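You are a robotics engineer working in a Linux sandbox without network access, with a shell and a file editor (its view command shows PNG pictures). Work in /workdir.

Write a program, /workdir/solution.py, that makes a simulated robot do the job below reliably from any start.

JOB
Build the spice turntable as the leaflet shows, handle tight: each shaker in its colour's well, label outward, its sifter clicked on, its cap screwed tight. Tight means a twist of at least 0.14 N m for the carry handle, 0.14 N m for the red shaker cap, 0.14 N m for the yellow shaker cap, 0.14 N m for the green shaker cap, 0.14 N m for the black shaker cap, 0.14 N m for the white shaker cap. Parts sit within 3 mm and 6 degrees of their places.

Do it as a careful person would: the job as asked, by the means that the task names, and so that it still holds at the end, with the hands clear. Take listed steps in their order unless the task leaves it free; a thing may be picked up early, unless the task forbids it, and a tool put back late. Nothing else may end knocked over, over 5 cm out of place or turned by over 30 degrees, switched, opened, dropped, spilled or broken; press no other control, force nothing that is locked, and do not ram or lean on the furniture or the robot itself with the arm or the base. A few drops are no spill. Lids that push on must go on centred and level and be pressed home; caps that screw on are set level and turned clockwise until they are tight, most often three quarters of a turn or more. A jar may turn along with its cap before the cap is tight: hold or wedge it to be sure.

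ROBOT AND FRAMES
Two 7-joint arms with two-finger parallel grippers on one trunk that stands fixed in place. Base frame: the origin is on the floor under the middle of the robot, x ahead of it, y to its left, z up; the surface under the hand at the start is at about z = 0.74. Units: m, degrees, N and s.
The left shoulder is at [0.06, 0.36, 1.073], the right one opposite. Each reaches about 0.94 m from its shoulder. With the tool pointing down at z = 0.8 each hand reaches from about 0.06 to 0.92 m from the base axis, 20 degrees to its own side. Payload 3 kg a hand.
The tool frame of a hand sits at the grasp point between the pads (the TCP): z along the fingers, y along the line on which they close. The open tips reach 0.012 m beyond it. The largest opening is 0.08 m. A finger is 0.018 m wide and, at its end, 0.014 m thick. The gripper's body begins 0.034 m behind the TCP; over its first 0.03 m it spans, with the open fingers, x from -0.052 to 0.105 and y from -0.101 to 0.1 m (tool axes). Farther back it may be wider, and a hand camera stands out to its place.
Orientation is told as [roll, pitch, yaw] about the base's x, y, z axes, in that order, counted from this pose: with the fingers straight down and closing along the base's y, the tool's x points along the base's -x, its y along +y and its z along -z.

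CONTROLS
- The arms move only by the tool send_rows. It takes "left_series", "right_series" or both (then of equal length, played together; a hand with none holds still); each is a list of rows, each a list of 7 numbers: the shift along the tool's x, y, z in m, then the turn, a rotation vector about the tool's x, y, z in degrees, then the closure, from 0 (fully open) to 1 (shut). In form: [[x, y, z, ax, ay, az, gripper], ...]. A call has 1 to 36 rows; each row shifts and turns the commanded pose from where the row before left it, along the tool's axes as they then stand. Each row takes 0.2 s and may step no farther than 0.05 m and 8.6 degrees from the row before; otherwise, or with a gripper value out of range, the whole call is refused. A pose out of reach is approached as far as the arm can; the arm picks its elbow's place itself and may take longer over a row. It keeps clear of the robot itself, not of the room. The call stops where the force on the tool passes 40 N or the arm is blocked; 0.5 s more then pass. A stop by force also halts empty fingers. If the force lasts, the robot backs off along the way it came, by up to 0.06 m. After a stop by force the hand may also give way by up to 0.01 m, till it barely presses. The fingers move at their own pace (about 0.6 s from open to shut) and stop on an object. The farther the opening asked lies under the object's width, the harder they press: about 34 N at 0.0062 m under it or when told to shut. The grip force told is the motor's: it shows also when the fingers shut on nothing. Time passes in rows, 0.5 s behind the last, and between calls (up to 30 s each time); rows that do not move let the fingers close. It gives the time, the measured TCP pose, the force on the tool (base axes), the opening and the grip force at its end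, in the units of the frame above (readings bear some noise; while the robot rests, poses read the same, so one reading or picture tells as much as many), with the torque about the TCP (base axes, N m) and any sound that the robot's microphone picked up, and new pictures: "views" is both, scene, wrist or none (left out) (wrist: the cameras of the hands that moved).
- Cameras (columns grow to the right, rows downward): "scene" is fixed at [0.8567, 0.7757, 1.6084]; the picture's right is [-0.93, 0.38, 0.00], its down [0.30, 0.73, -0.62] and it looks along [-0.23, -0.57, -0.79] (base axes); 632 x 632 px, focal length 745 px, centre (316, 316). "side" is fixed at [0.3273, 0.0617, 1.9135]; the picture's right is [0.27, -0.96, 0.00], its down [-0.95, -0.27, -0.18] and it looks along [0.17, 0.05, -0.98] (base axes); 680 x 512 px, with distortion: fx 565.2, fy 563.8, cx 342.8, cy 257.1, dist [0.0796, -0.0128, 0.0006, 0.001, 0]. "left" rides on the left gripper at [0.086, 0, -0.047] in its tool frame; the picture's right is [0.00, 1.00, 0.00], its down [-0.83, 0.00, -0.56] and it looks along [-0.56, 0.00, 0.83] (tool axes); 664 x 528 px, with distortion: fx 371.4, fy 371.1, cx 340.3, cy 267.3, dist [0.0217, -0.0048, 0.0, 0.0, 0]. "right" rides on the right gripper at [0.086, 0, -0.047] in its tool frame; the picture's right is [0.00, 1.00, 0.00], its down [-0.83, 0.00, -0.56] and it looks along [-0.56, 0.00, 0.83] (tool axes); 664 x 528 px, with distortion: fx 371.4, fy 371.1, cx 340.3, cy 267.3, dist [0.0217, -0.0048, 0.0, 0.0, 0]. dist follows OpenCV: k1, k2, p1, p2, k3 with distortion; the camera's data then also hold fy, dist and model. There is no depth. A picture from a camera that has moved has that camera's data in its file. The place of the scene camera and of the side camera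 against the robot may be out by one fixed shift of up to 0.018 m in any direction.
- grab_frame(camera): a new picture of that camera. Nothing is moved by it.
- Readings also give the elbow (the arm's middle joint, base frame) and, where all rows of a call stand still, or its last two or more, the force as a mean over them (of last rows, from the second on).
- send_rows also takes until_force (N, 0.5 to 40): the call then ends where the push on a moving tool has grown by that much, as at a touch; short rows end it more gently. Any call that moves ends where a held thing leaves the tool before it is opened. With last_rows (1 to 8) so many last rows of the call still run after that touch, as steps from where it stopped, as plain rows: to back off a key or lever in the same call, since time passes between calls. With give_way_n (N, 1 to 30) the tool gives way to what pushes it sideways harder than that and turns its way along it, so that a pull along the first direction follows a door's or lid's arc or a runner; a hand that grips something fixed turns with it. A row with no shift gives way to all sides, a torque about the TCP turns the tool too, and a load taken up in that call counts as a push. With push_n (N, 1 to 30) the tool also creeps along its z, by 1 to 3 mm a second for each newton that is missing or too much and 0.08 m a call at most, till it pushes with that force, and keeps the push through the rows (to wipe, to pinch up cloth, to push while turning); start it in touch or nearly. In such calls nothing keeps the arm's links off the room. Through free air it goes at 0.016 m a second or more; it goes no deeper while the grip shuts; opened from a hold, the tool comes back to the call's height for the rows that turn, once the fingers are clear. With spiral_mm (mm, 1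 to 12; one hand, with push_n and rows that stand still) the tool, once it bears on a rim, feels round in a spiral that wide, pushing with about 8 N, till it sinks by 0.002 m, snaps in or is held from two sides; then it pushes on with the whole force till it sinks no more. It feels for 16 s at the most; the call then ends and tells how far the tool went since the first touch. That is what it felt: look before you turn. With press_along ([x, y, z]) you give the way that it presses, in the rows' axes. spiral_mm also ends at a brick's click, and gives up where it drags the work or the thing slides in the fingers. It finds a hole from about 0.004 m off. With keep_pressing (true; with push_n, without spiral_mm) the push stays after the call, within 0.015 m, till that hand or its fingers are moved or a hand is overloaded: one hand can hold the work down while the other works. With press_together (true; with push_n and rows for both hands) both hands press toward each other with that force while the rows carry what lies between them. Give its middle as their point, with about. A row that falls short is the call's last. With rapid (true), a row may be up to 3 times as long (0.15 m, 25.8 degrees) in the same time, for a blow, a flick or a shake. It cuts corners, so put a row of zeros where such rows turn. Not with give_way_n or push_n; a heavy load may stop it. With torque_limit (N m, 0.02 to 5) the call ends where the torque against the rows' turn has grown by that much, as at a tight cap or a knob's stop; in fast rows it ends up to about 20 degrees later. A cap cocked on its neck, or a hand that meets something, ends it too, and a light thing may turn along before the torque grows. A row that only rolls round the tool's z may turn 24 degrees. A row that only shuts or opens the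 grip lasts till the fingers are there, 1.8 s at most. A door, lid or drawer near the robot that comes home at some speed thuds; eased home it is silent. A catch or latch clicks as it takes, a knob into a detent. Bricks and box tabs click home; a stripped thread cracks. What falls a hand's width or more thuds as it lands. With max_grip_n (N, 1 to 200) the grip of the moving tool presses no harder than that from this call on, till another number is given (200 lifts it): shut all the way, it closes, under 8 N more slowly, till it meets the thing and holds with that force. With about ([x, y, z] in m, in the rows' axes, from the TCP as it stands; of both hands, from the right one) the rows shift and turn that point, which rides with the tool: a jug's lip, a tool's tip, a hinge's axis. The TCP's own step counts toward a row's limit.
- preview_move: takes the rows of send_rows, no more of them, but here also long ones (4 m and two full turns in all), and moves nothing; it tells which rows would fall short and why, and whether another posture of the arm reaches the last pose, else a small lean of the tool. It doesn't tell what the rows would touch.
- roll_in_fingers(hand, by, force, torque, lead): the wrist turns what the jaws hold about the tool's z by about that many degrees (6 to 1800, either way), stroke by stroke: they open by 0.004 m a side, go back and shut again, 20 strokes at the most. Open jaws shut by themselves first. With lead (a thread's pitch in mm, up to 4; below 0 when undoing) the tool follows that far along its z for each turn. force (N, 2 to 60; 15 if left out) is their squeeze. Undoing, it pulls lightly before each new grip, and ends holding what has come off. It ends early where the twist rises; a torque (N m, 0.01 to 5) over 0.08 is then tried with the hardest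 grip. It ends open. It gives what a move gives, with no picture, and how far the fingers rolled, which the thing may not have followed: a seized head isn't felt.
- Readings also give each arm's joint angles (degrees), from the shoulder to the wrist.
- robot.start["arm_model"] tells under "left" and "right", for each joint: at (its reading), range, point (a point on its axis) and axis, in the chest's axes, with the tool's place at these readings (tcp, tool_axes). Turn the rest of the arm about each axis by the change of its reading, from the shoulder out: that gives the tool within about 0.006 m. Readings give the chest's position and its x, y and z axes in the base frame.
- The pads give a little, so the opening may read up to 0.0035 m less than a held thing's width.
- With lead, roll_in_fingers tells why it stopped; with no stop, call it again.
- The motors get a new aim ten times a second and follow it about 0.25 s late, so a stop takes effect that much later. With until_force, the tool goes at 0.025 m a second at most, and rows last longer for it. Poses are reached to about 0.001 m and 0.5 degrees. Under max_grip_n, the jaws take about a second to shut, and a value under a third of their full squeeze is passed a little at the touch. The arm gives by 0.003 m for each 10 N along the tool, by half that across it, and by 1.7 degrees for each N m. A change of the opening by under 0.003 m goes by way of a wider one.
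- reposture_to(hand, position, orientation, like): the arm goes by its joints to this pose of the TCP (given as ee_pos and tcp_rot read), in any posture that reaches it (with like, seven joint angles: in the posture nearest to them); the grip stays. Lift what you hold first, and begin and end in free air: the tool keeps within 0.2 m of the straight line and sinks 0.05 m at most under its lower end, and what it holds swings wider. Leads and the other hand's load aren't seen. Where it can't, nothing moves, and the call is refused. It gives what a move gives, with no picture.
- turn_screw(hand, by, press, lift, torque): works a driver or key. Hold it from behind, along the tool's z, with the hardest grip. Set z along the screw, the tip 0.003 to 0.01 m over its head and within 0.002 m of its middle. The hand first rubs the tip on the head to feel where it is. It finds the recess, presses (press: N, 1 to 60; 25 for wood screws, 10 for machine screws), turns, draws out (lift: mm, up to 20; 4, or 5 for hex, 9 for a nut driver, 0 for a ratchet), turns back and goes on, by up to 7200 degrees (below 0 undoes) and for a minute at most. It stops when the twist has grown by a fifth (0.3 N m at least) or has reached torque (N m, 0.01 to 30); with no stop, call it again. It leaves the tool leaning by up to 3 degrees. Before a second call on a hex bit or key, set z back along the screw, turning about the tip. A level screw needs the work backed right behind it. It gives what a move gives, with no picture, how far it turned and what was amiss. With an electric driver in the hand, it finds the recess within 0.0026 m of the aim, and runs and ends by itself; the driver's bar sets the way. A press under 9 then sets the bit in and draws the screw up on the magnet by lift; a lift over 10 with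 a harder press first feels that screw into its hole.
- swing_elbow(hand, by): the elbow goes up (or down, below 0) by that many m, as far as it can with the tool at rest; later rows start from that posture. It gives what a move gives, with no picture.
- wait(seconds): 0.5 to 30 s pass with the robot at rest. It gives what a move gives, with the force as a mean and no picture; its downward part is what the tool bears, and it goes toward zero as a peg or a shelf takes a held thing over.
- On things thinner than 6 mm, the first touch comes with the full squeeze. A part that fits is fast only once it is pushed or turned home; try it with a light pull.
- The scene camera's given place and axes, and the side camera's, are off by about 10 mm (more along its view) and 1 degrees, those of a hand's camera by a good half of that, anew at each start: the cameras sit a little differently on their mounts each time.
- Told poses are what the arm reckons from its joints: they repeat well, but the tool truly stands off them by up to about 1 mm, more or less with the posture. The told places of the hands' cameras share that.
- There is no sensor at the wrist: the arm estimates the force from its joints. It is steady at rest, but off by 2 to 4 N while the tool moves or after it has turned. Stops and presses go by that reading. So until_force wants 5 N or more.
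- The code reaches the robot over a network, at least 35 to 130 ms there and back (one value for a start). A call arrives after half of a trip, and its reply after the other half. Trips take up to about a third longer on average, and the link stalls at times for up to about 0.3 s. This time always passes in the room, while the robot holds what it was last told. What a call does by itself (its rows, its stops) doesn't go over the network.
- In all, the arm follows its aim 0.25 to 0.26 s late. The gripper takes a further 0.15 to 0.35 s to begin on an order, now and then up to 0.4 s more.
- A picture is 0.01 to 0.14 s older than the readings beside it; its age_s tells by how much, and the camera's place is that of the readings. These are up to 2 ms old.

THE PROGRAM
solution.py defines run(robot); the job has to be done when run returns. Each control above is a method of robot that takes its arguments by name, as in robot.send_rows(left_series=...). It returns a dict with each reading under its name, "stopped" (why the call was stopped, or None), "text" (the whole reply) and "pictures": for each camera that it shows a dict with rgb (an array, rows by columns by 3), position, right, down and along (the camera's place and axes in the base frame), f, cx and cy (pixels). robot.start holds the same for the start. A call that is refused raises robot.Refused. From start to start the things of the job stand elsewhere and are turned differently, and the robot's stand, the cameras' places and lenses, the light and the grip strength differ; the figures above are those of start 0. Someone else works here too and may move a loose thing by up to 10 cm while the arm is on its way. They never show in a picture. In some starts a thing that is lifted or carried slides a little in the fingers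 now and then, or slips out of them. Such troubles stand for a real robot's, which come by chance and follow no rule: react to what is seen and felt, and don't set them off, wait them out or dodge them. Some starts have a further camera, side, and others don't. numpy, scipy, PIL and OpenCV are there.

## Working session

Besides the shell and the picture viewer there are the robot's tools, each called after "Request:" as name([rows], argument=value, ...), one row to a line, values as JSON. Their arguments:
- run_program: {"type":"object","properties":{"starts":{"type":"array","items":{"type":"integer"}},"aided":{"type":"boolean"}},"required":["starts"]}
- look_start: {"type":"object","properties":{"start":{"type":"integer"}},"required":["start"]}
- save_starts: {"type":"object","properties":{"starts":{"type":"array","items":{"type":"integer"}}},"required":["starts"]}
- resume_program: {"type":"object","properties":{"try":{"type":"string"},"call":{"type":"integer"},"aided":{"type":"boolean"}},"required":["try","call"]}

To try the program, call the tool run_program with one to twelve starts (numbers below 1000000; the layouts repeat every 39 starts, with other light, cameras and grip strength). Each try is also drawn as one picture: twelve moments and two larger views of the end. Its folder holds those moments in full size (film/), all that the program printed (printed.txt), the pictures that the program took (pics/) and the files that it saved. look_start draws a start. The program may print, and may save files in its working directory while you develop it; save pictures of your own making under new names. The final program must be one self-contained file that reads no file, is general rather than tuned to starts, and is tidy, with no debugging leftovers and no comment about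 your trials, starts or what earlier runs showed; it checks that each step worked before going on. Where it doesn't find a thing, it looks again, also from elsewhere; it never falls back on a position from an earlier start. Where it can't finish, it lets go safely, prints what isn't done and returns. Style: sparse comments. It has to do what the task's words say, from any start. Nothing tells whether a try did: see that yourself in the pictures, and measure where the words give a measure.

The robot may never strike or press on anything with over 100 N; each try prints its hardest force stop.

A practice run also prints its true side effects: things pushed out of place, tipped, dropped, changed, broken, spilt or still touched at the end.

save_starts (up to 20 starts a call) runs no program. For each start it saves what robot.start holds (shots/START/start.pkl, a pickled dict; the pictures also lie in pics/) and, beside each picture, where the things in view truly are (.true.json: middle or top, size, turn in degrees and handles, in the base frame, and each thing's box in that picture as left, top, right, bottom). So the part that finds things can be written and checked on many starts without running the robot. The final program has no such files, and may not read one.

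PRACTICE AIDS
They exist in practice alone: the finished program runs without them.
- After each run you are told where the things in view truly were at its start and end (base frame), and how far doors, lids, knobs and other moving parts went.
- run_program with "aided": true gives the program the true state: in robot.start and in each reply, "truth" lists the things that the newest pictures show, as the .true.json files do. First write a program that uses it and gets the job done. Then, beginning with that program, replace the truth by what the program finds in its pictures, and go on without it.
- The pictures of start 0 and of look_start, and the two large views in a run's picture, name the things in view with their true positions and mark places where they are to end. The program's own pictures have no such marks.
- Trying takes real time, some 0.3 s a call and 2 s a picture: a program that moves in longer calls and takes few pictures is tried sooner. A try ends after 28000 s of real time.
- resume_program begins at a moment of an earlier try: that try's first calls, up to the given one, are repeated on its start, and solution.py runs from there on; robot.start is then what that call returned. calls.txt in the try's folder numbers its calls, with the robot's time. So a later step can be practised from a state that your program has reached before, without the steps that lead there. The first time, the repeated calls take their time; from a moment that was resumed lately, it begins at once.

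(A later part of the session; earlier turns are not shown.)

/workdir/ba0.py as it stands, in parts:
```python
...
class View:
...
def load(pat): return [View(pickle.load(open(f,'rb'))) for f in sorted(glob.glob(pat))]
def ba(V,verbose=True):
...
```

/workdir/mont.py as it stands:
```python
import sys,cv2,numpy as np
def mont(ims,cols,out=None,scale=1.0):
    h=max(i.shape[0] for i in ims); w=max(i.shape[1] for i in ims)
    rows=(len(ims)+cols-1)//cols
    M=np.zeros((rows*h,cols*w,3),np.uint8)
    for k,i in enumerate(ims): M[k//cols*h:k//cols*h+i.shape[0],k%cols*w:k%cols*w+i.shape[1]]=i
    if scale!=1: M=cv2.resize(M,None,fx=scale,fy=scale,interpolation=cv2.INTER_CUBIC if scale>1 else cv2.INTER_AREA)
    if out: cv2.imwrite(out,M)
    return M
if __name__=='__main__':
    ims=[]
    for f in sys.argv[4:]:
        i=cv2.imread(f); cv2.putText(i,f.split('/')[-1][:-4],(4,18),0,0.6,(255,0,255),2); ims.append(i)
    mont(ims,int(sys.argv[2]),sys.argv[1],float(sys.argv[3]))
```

View /workdir/v/s8a.png

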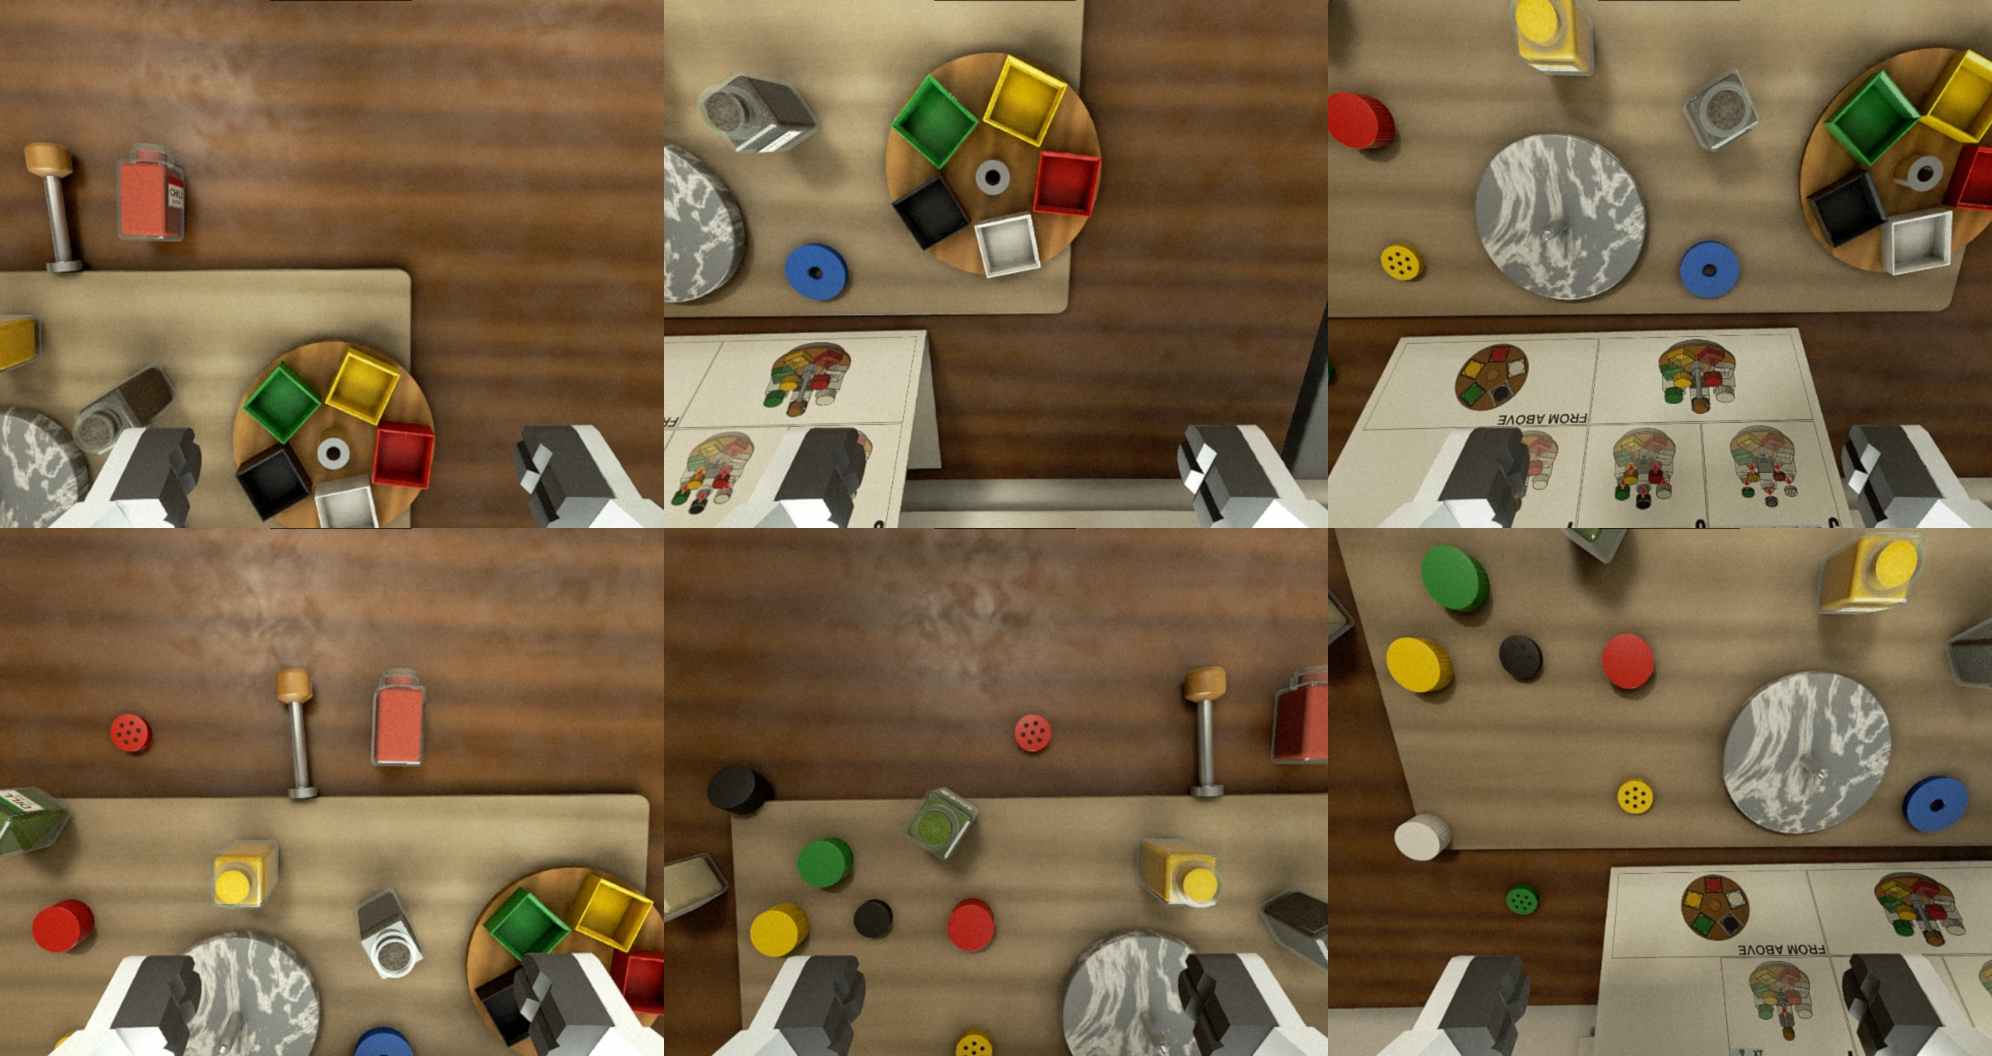

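View /workdir/v/s8b.png

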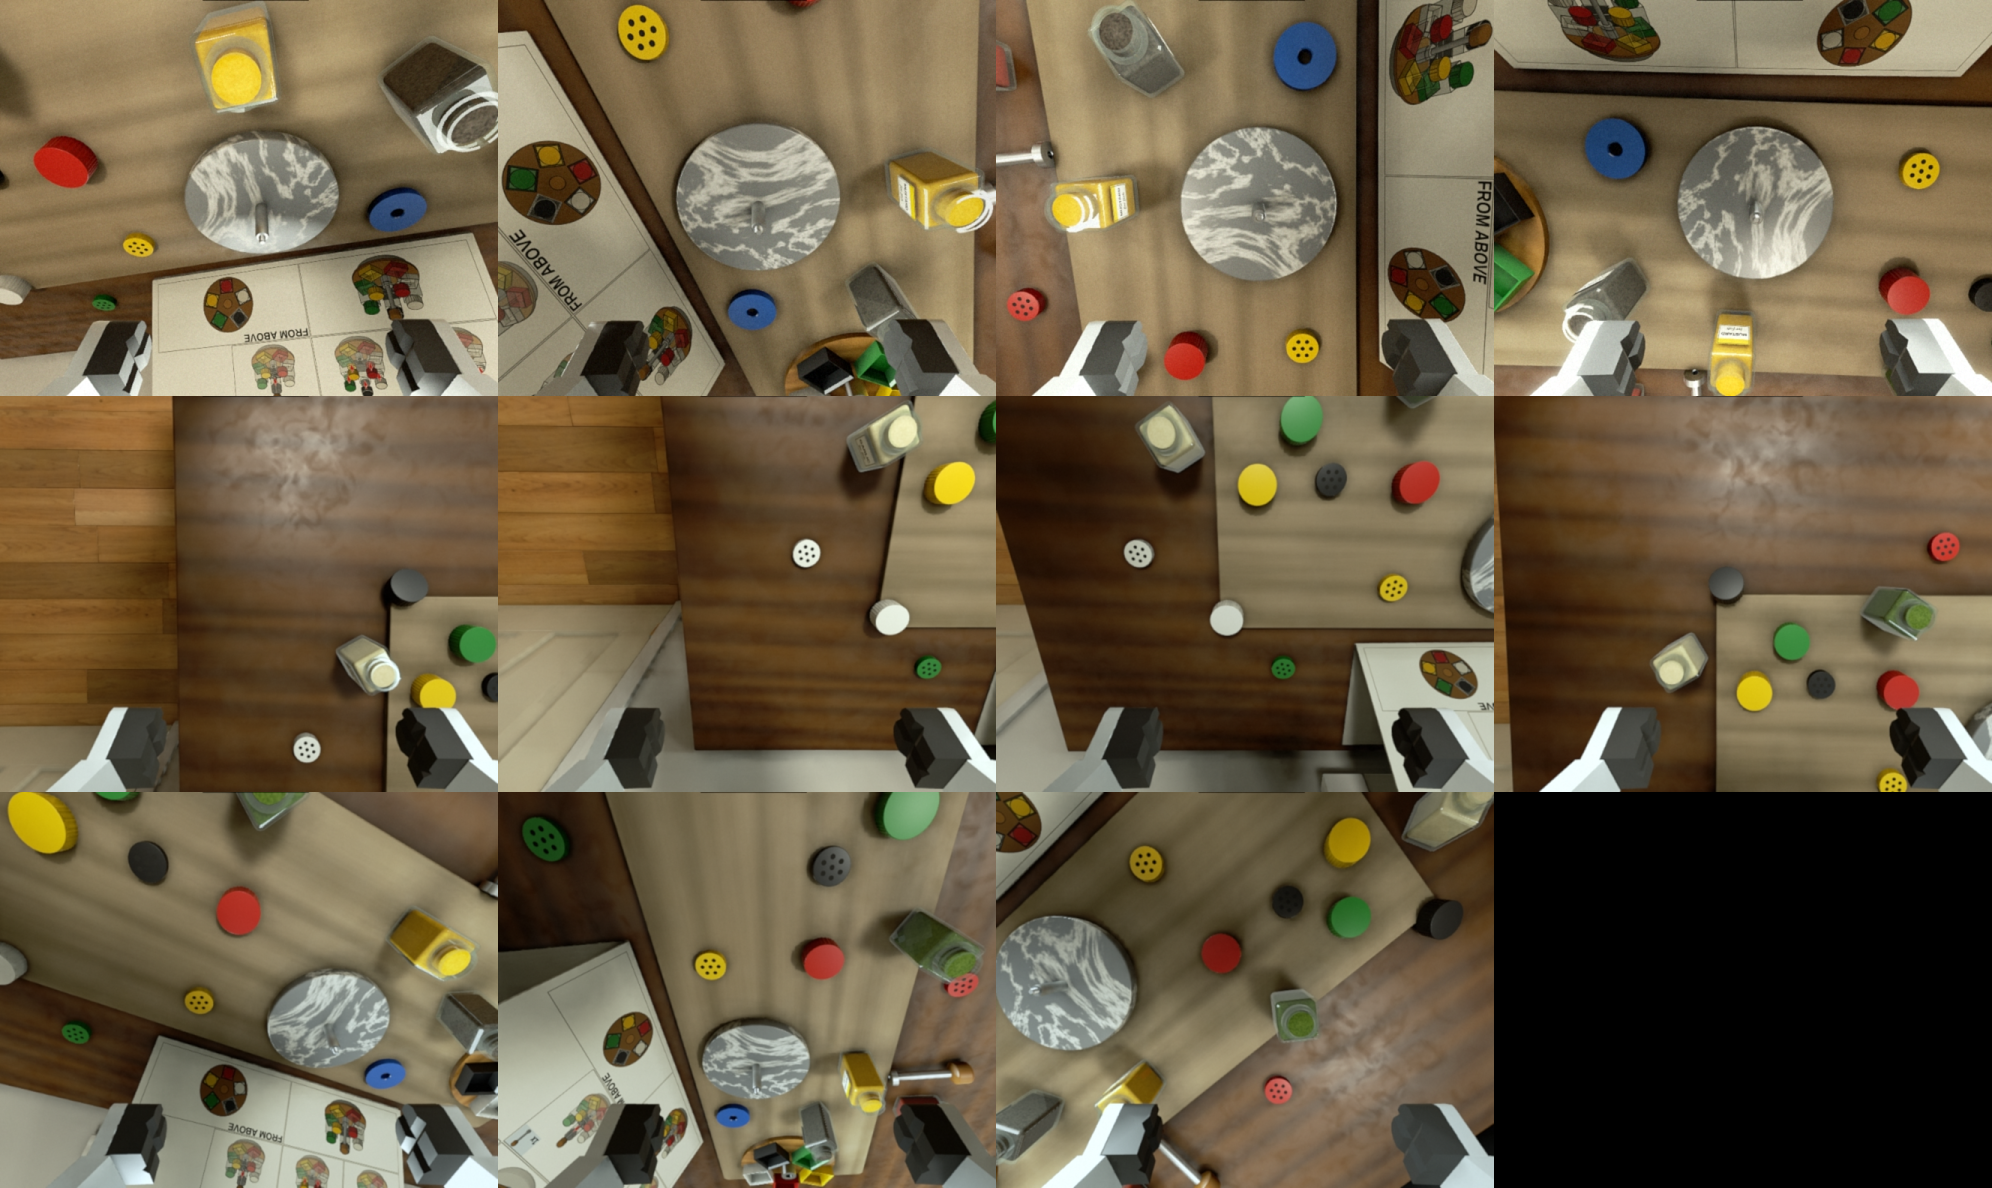

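```bash
cd /workdir && python3 - <<'E'
import pickle,cv2
from mont import mont
ims=[]
for s in (0,2,3,5,11,12,18):
    S,T=pickle.load(open(f'runs/013_start{s}/survey.pkl','rb'))
    ims+=[S[i]['rgb'][:430,:,::-1] for i in (2,4,12,13)]
mont(ims,4,'v/var.png',.62)
from ba0 import *
for s in (0,2,3,5,8,11,12,18):
    S,T=pickle.load(open(f'runs/013_start{s}/survey.pkl','rb'))
    for h in ('left','right'):
        V=[View(p) for p in S if p['hand']==h]; t=time.time()
        print(s,h,end=' '); ba(V); print('   survey only',end=' '); ba([v for v in V if v.p['tag']=='survey']); 
    print(time.time()-t)
E
```

```text
0 left [ 0.17 -3.38 -1.38] [-0.07  0.47  0.09] 3537 2981 0.1772222357206634
   survey only [22.38 12.43  2.28] [-1.28  0.31  0.07] 462 286 0.19104898177432447
0 right [ -4.99  -4.66 -12.38] [ 0.7  -0.19 -0.21] 1349 957 0.13156772358533292
   survey only [1159.54 -450.15 -251.13] [48.14  1.74  1.23] 131 27 0.09059938512434491
1.223120927810669
2 left [-3.24 -1.17  7.81] [-0.3  -0.27  0.41] 3788 3485 0.1333147084201635
   survey only [-18.03  -3.94  17.26] [-0.9  -0.12  0.36] 366 281 0.09989314159978399
2 right [2.8  4.03 8.2 ] [ 0.01 -0.26  0.3 ] 1239 925 0.15996944961842535
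   survey only [ 86.89 -97.89 -23.04] [ 1.111e+01 -1.400e-01  1.000e-02] 138 36 0.24587854224763891
0.9780375957489014
3 left [ 3.03 -5.83  1.71] [ 0.07 -0.17 -0.04] 4101 3433 0.20499408791465823
   survey only [ 254.23 -345.17  -64.72] [-35.27  -0.32   0.14] 587 356 0.19698391189834152
3 right [-0.37  3.88 -5.21] [ 0.23  0.18 -0.08] 624 315 0.21817946099698632
   survey only [1745.55 9619.15 3053.23] [-81.94   0.64   0.11] 92 31 0.16578482868346123
1.1904380321502686
5 left [-2.69  1.62  1.35] [-0.62 -0.2   0.65] 3777 3321 0.23270561193412018
   survey only [-357.02  -20.41   -4.06] [ 2.   -0.16  0.49] 334 252 0.16581253421893055
5 right [-5.83 -1.59 -6.29] [ 0.22 -0.69  0.1 ] 1129 861 0.16433524777350705
   survey only [191.22 217.5   -4.97] [-23.93  -0.35   0.35] 85 33 0.575487415064007
1.0388970375061035
8 left [-3.88 -4.11  4.63] [ 0.67 -0.15  0.47] 3705 2932 0.2645899259573302
   survey only [-1451.78   143.93  -541.76] [-27.88  -5.36   2.02] 616 285 0.2808547938150675
8 right [ -6.17 -29.85  -4.51] [-4.23  0.06 -1.1 ] 615 188 1.2125596047756653
   survey only [ -52.07  568.09 -153.13] [-63.01   0.33   0.36] 74 25 0.13258332749949597
1.1213300228118896
11 left [ 1.68 -2.83 -5.79] [-0.9   0.77  0.24] 3432 2946 0.1927303717036996
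   survey only [84.14 23.82 -5.56] [-3.68  0.26  0.24] 369 257 0.17895059124217813
11 right [-0.2   3.81 -7.18] [-0.63 -0.3   0.11] 1028 652 0.15591136558094731
   survey only [-5417.43   693.29  -864.47] [-129.93    4.22   -5.64] 174 48 0.5126783127067275
1.2486028671264648
12 left [3.06 3.71 1.11] [ 0.11 -0.39  0.13] 4080 3521 0.17387841222647787
   survey only [143.     6.44   1.46] [ 0.85 -0.31  0.12] 414 273 0.1498747797511248
12 right [ 0.68  6.31 -0.49] [ 0.26 -0.14  0.2 ] 882 607 0.15269630045926358
   survey only [  755.91    13.22 -2431.11] [166.67  -2.49   1.36] 62 39 0.4070672451548851
1.0288386344909668
18 left [-1.49 -4.    3.82] [-0.44  0.18 -0.11] 3502 3154 0.13277712839286746
   survey only [-132.91   -8.3    -0.32] [-1.82  0.11 -0.02] 337 254 0.1398636138887354
18 right [ 6.24  2.53 10.34] [-0.1   0.46 -0.53] 1326 977 0.18324703484861457
   survey only [-8403.31   153.04  -352.66] [112.08   5.03  14.75] 154 52 0.5271916187428223
1.2066035270690918
```

View /workdir/v/var.png

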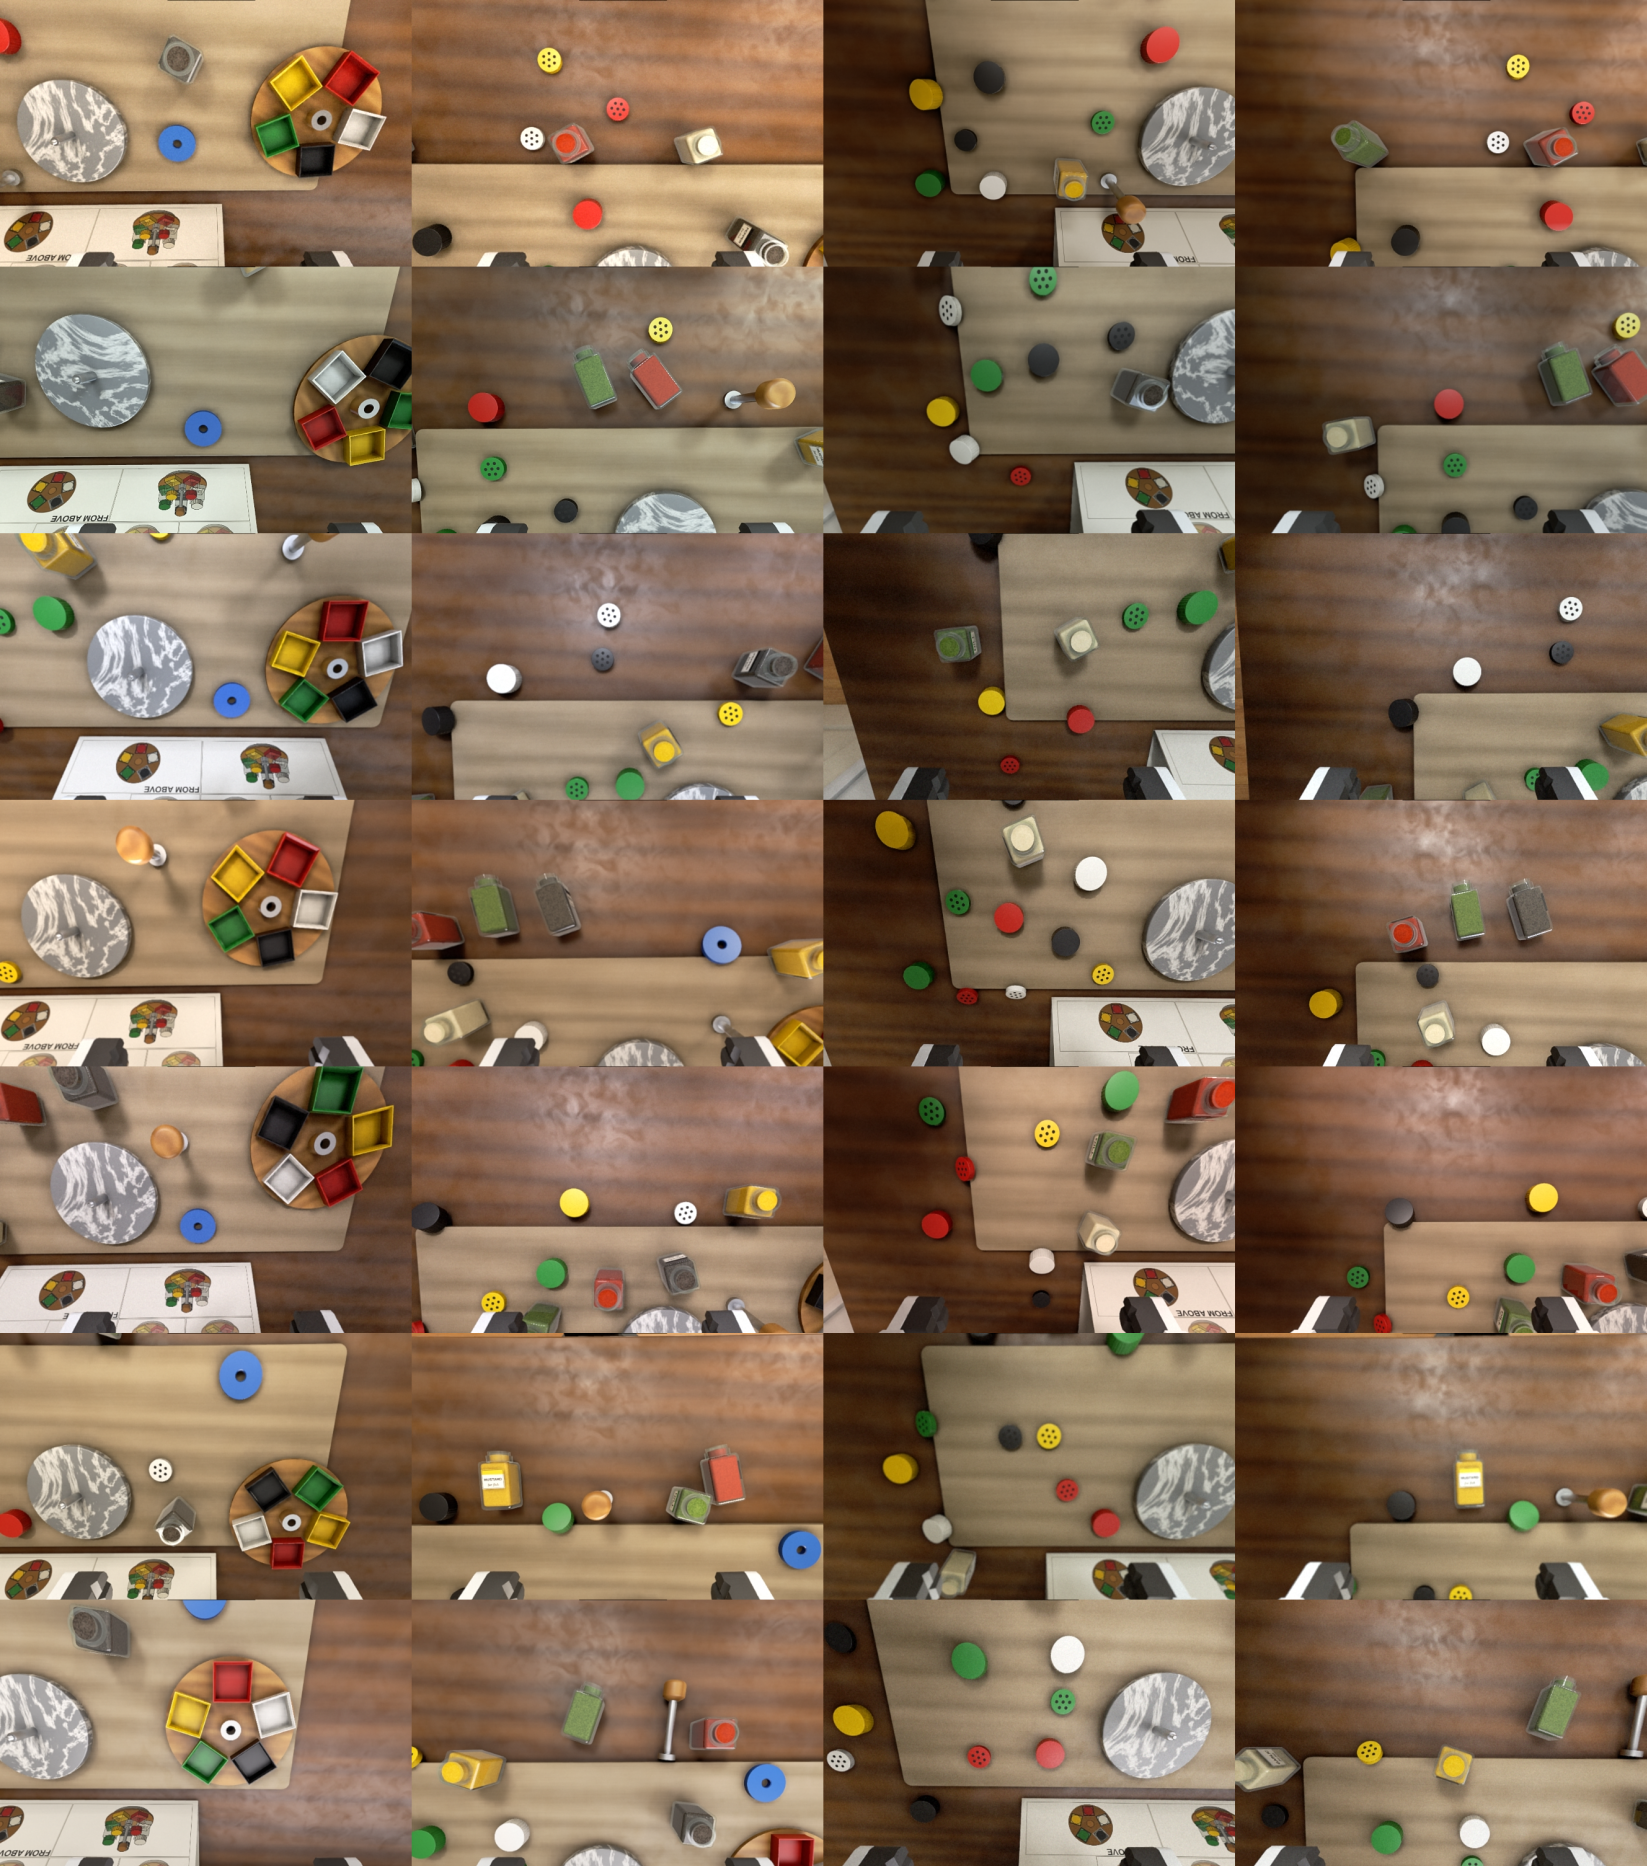

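```bash
cd /workdir && for d in runs/00[5-9]_start0 runs/01[0-2]_start0; do echo $d $(ls $d | grep shot_ | tr '\n' ' ' | sed 's/shot_//g; s/.pkl//g'); done
```

```text
runs/005_start0 001_deck 002_deck 003_deck 004_deck 005_deck 006_deck 007_deck 008_deck 009_deck 010_deck 011_fing 012_fing 013_fing 014_fing 015_fing 016_foot 017_foot 018_foot 019_foot 020_foot 021_foot 022_handle 023_handle 024_handle 025_handle 026_pepper 027_pepper 028_pepper 029_pepper 030_pepper 031_pepper 032_chili 033_chili 034_chili 035_chili 036_chili 037_chili
runs/006_start0 001_ringon 002_deckgrip 003_deckheld 004_hgrip 005_hheld 006_hput 007_deckon 008_deckon
runs/007_start0 001_chili 002_chili 003_garlic 004_garlic 005_pepper 006_pepper 007_sif 008_sif 009_sif 010_sif 011_cap 012_cap
runs/008_start0 001_cap 002_cap 003_cap 004_cap 005_cap 006_cap 007_cap 008_cap 009_cap
runs/009_start0
runs/010_start0
runs/011_start0 001_h 002_h 003_h 004_h 005_h 006_h 007_h 008_h
runs/012_start0
```

```bash
cd /workdir && python3 - <<'E'
import pickle,cv2
from mont import mont
fs=['005_start0/shot_027_pepper','005_start0/shot_033_chili','005_start0/shot_035_chili','006_start0/shot_003_deckheld','006_start0/shot_005_hheld','007_start0/shot_003_garlic','007_start0/shot_008_sif','007_start0/shot_011_cap','007_start0/shot_005_pepper']
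mont([pickle.load(open(f'runs/{f}.pkl','rb'))['rgb'][...,::-1] for f in fs],3,'v/cl.png')
E
```

```text
(no output)
```

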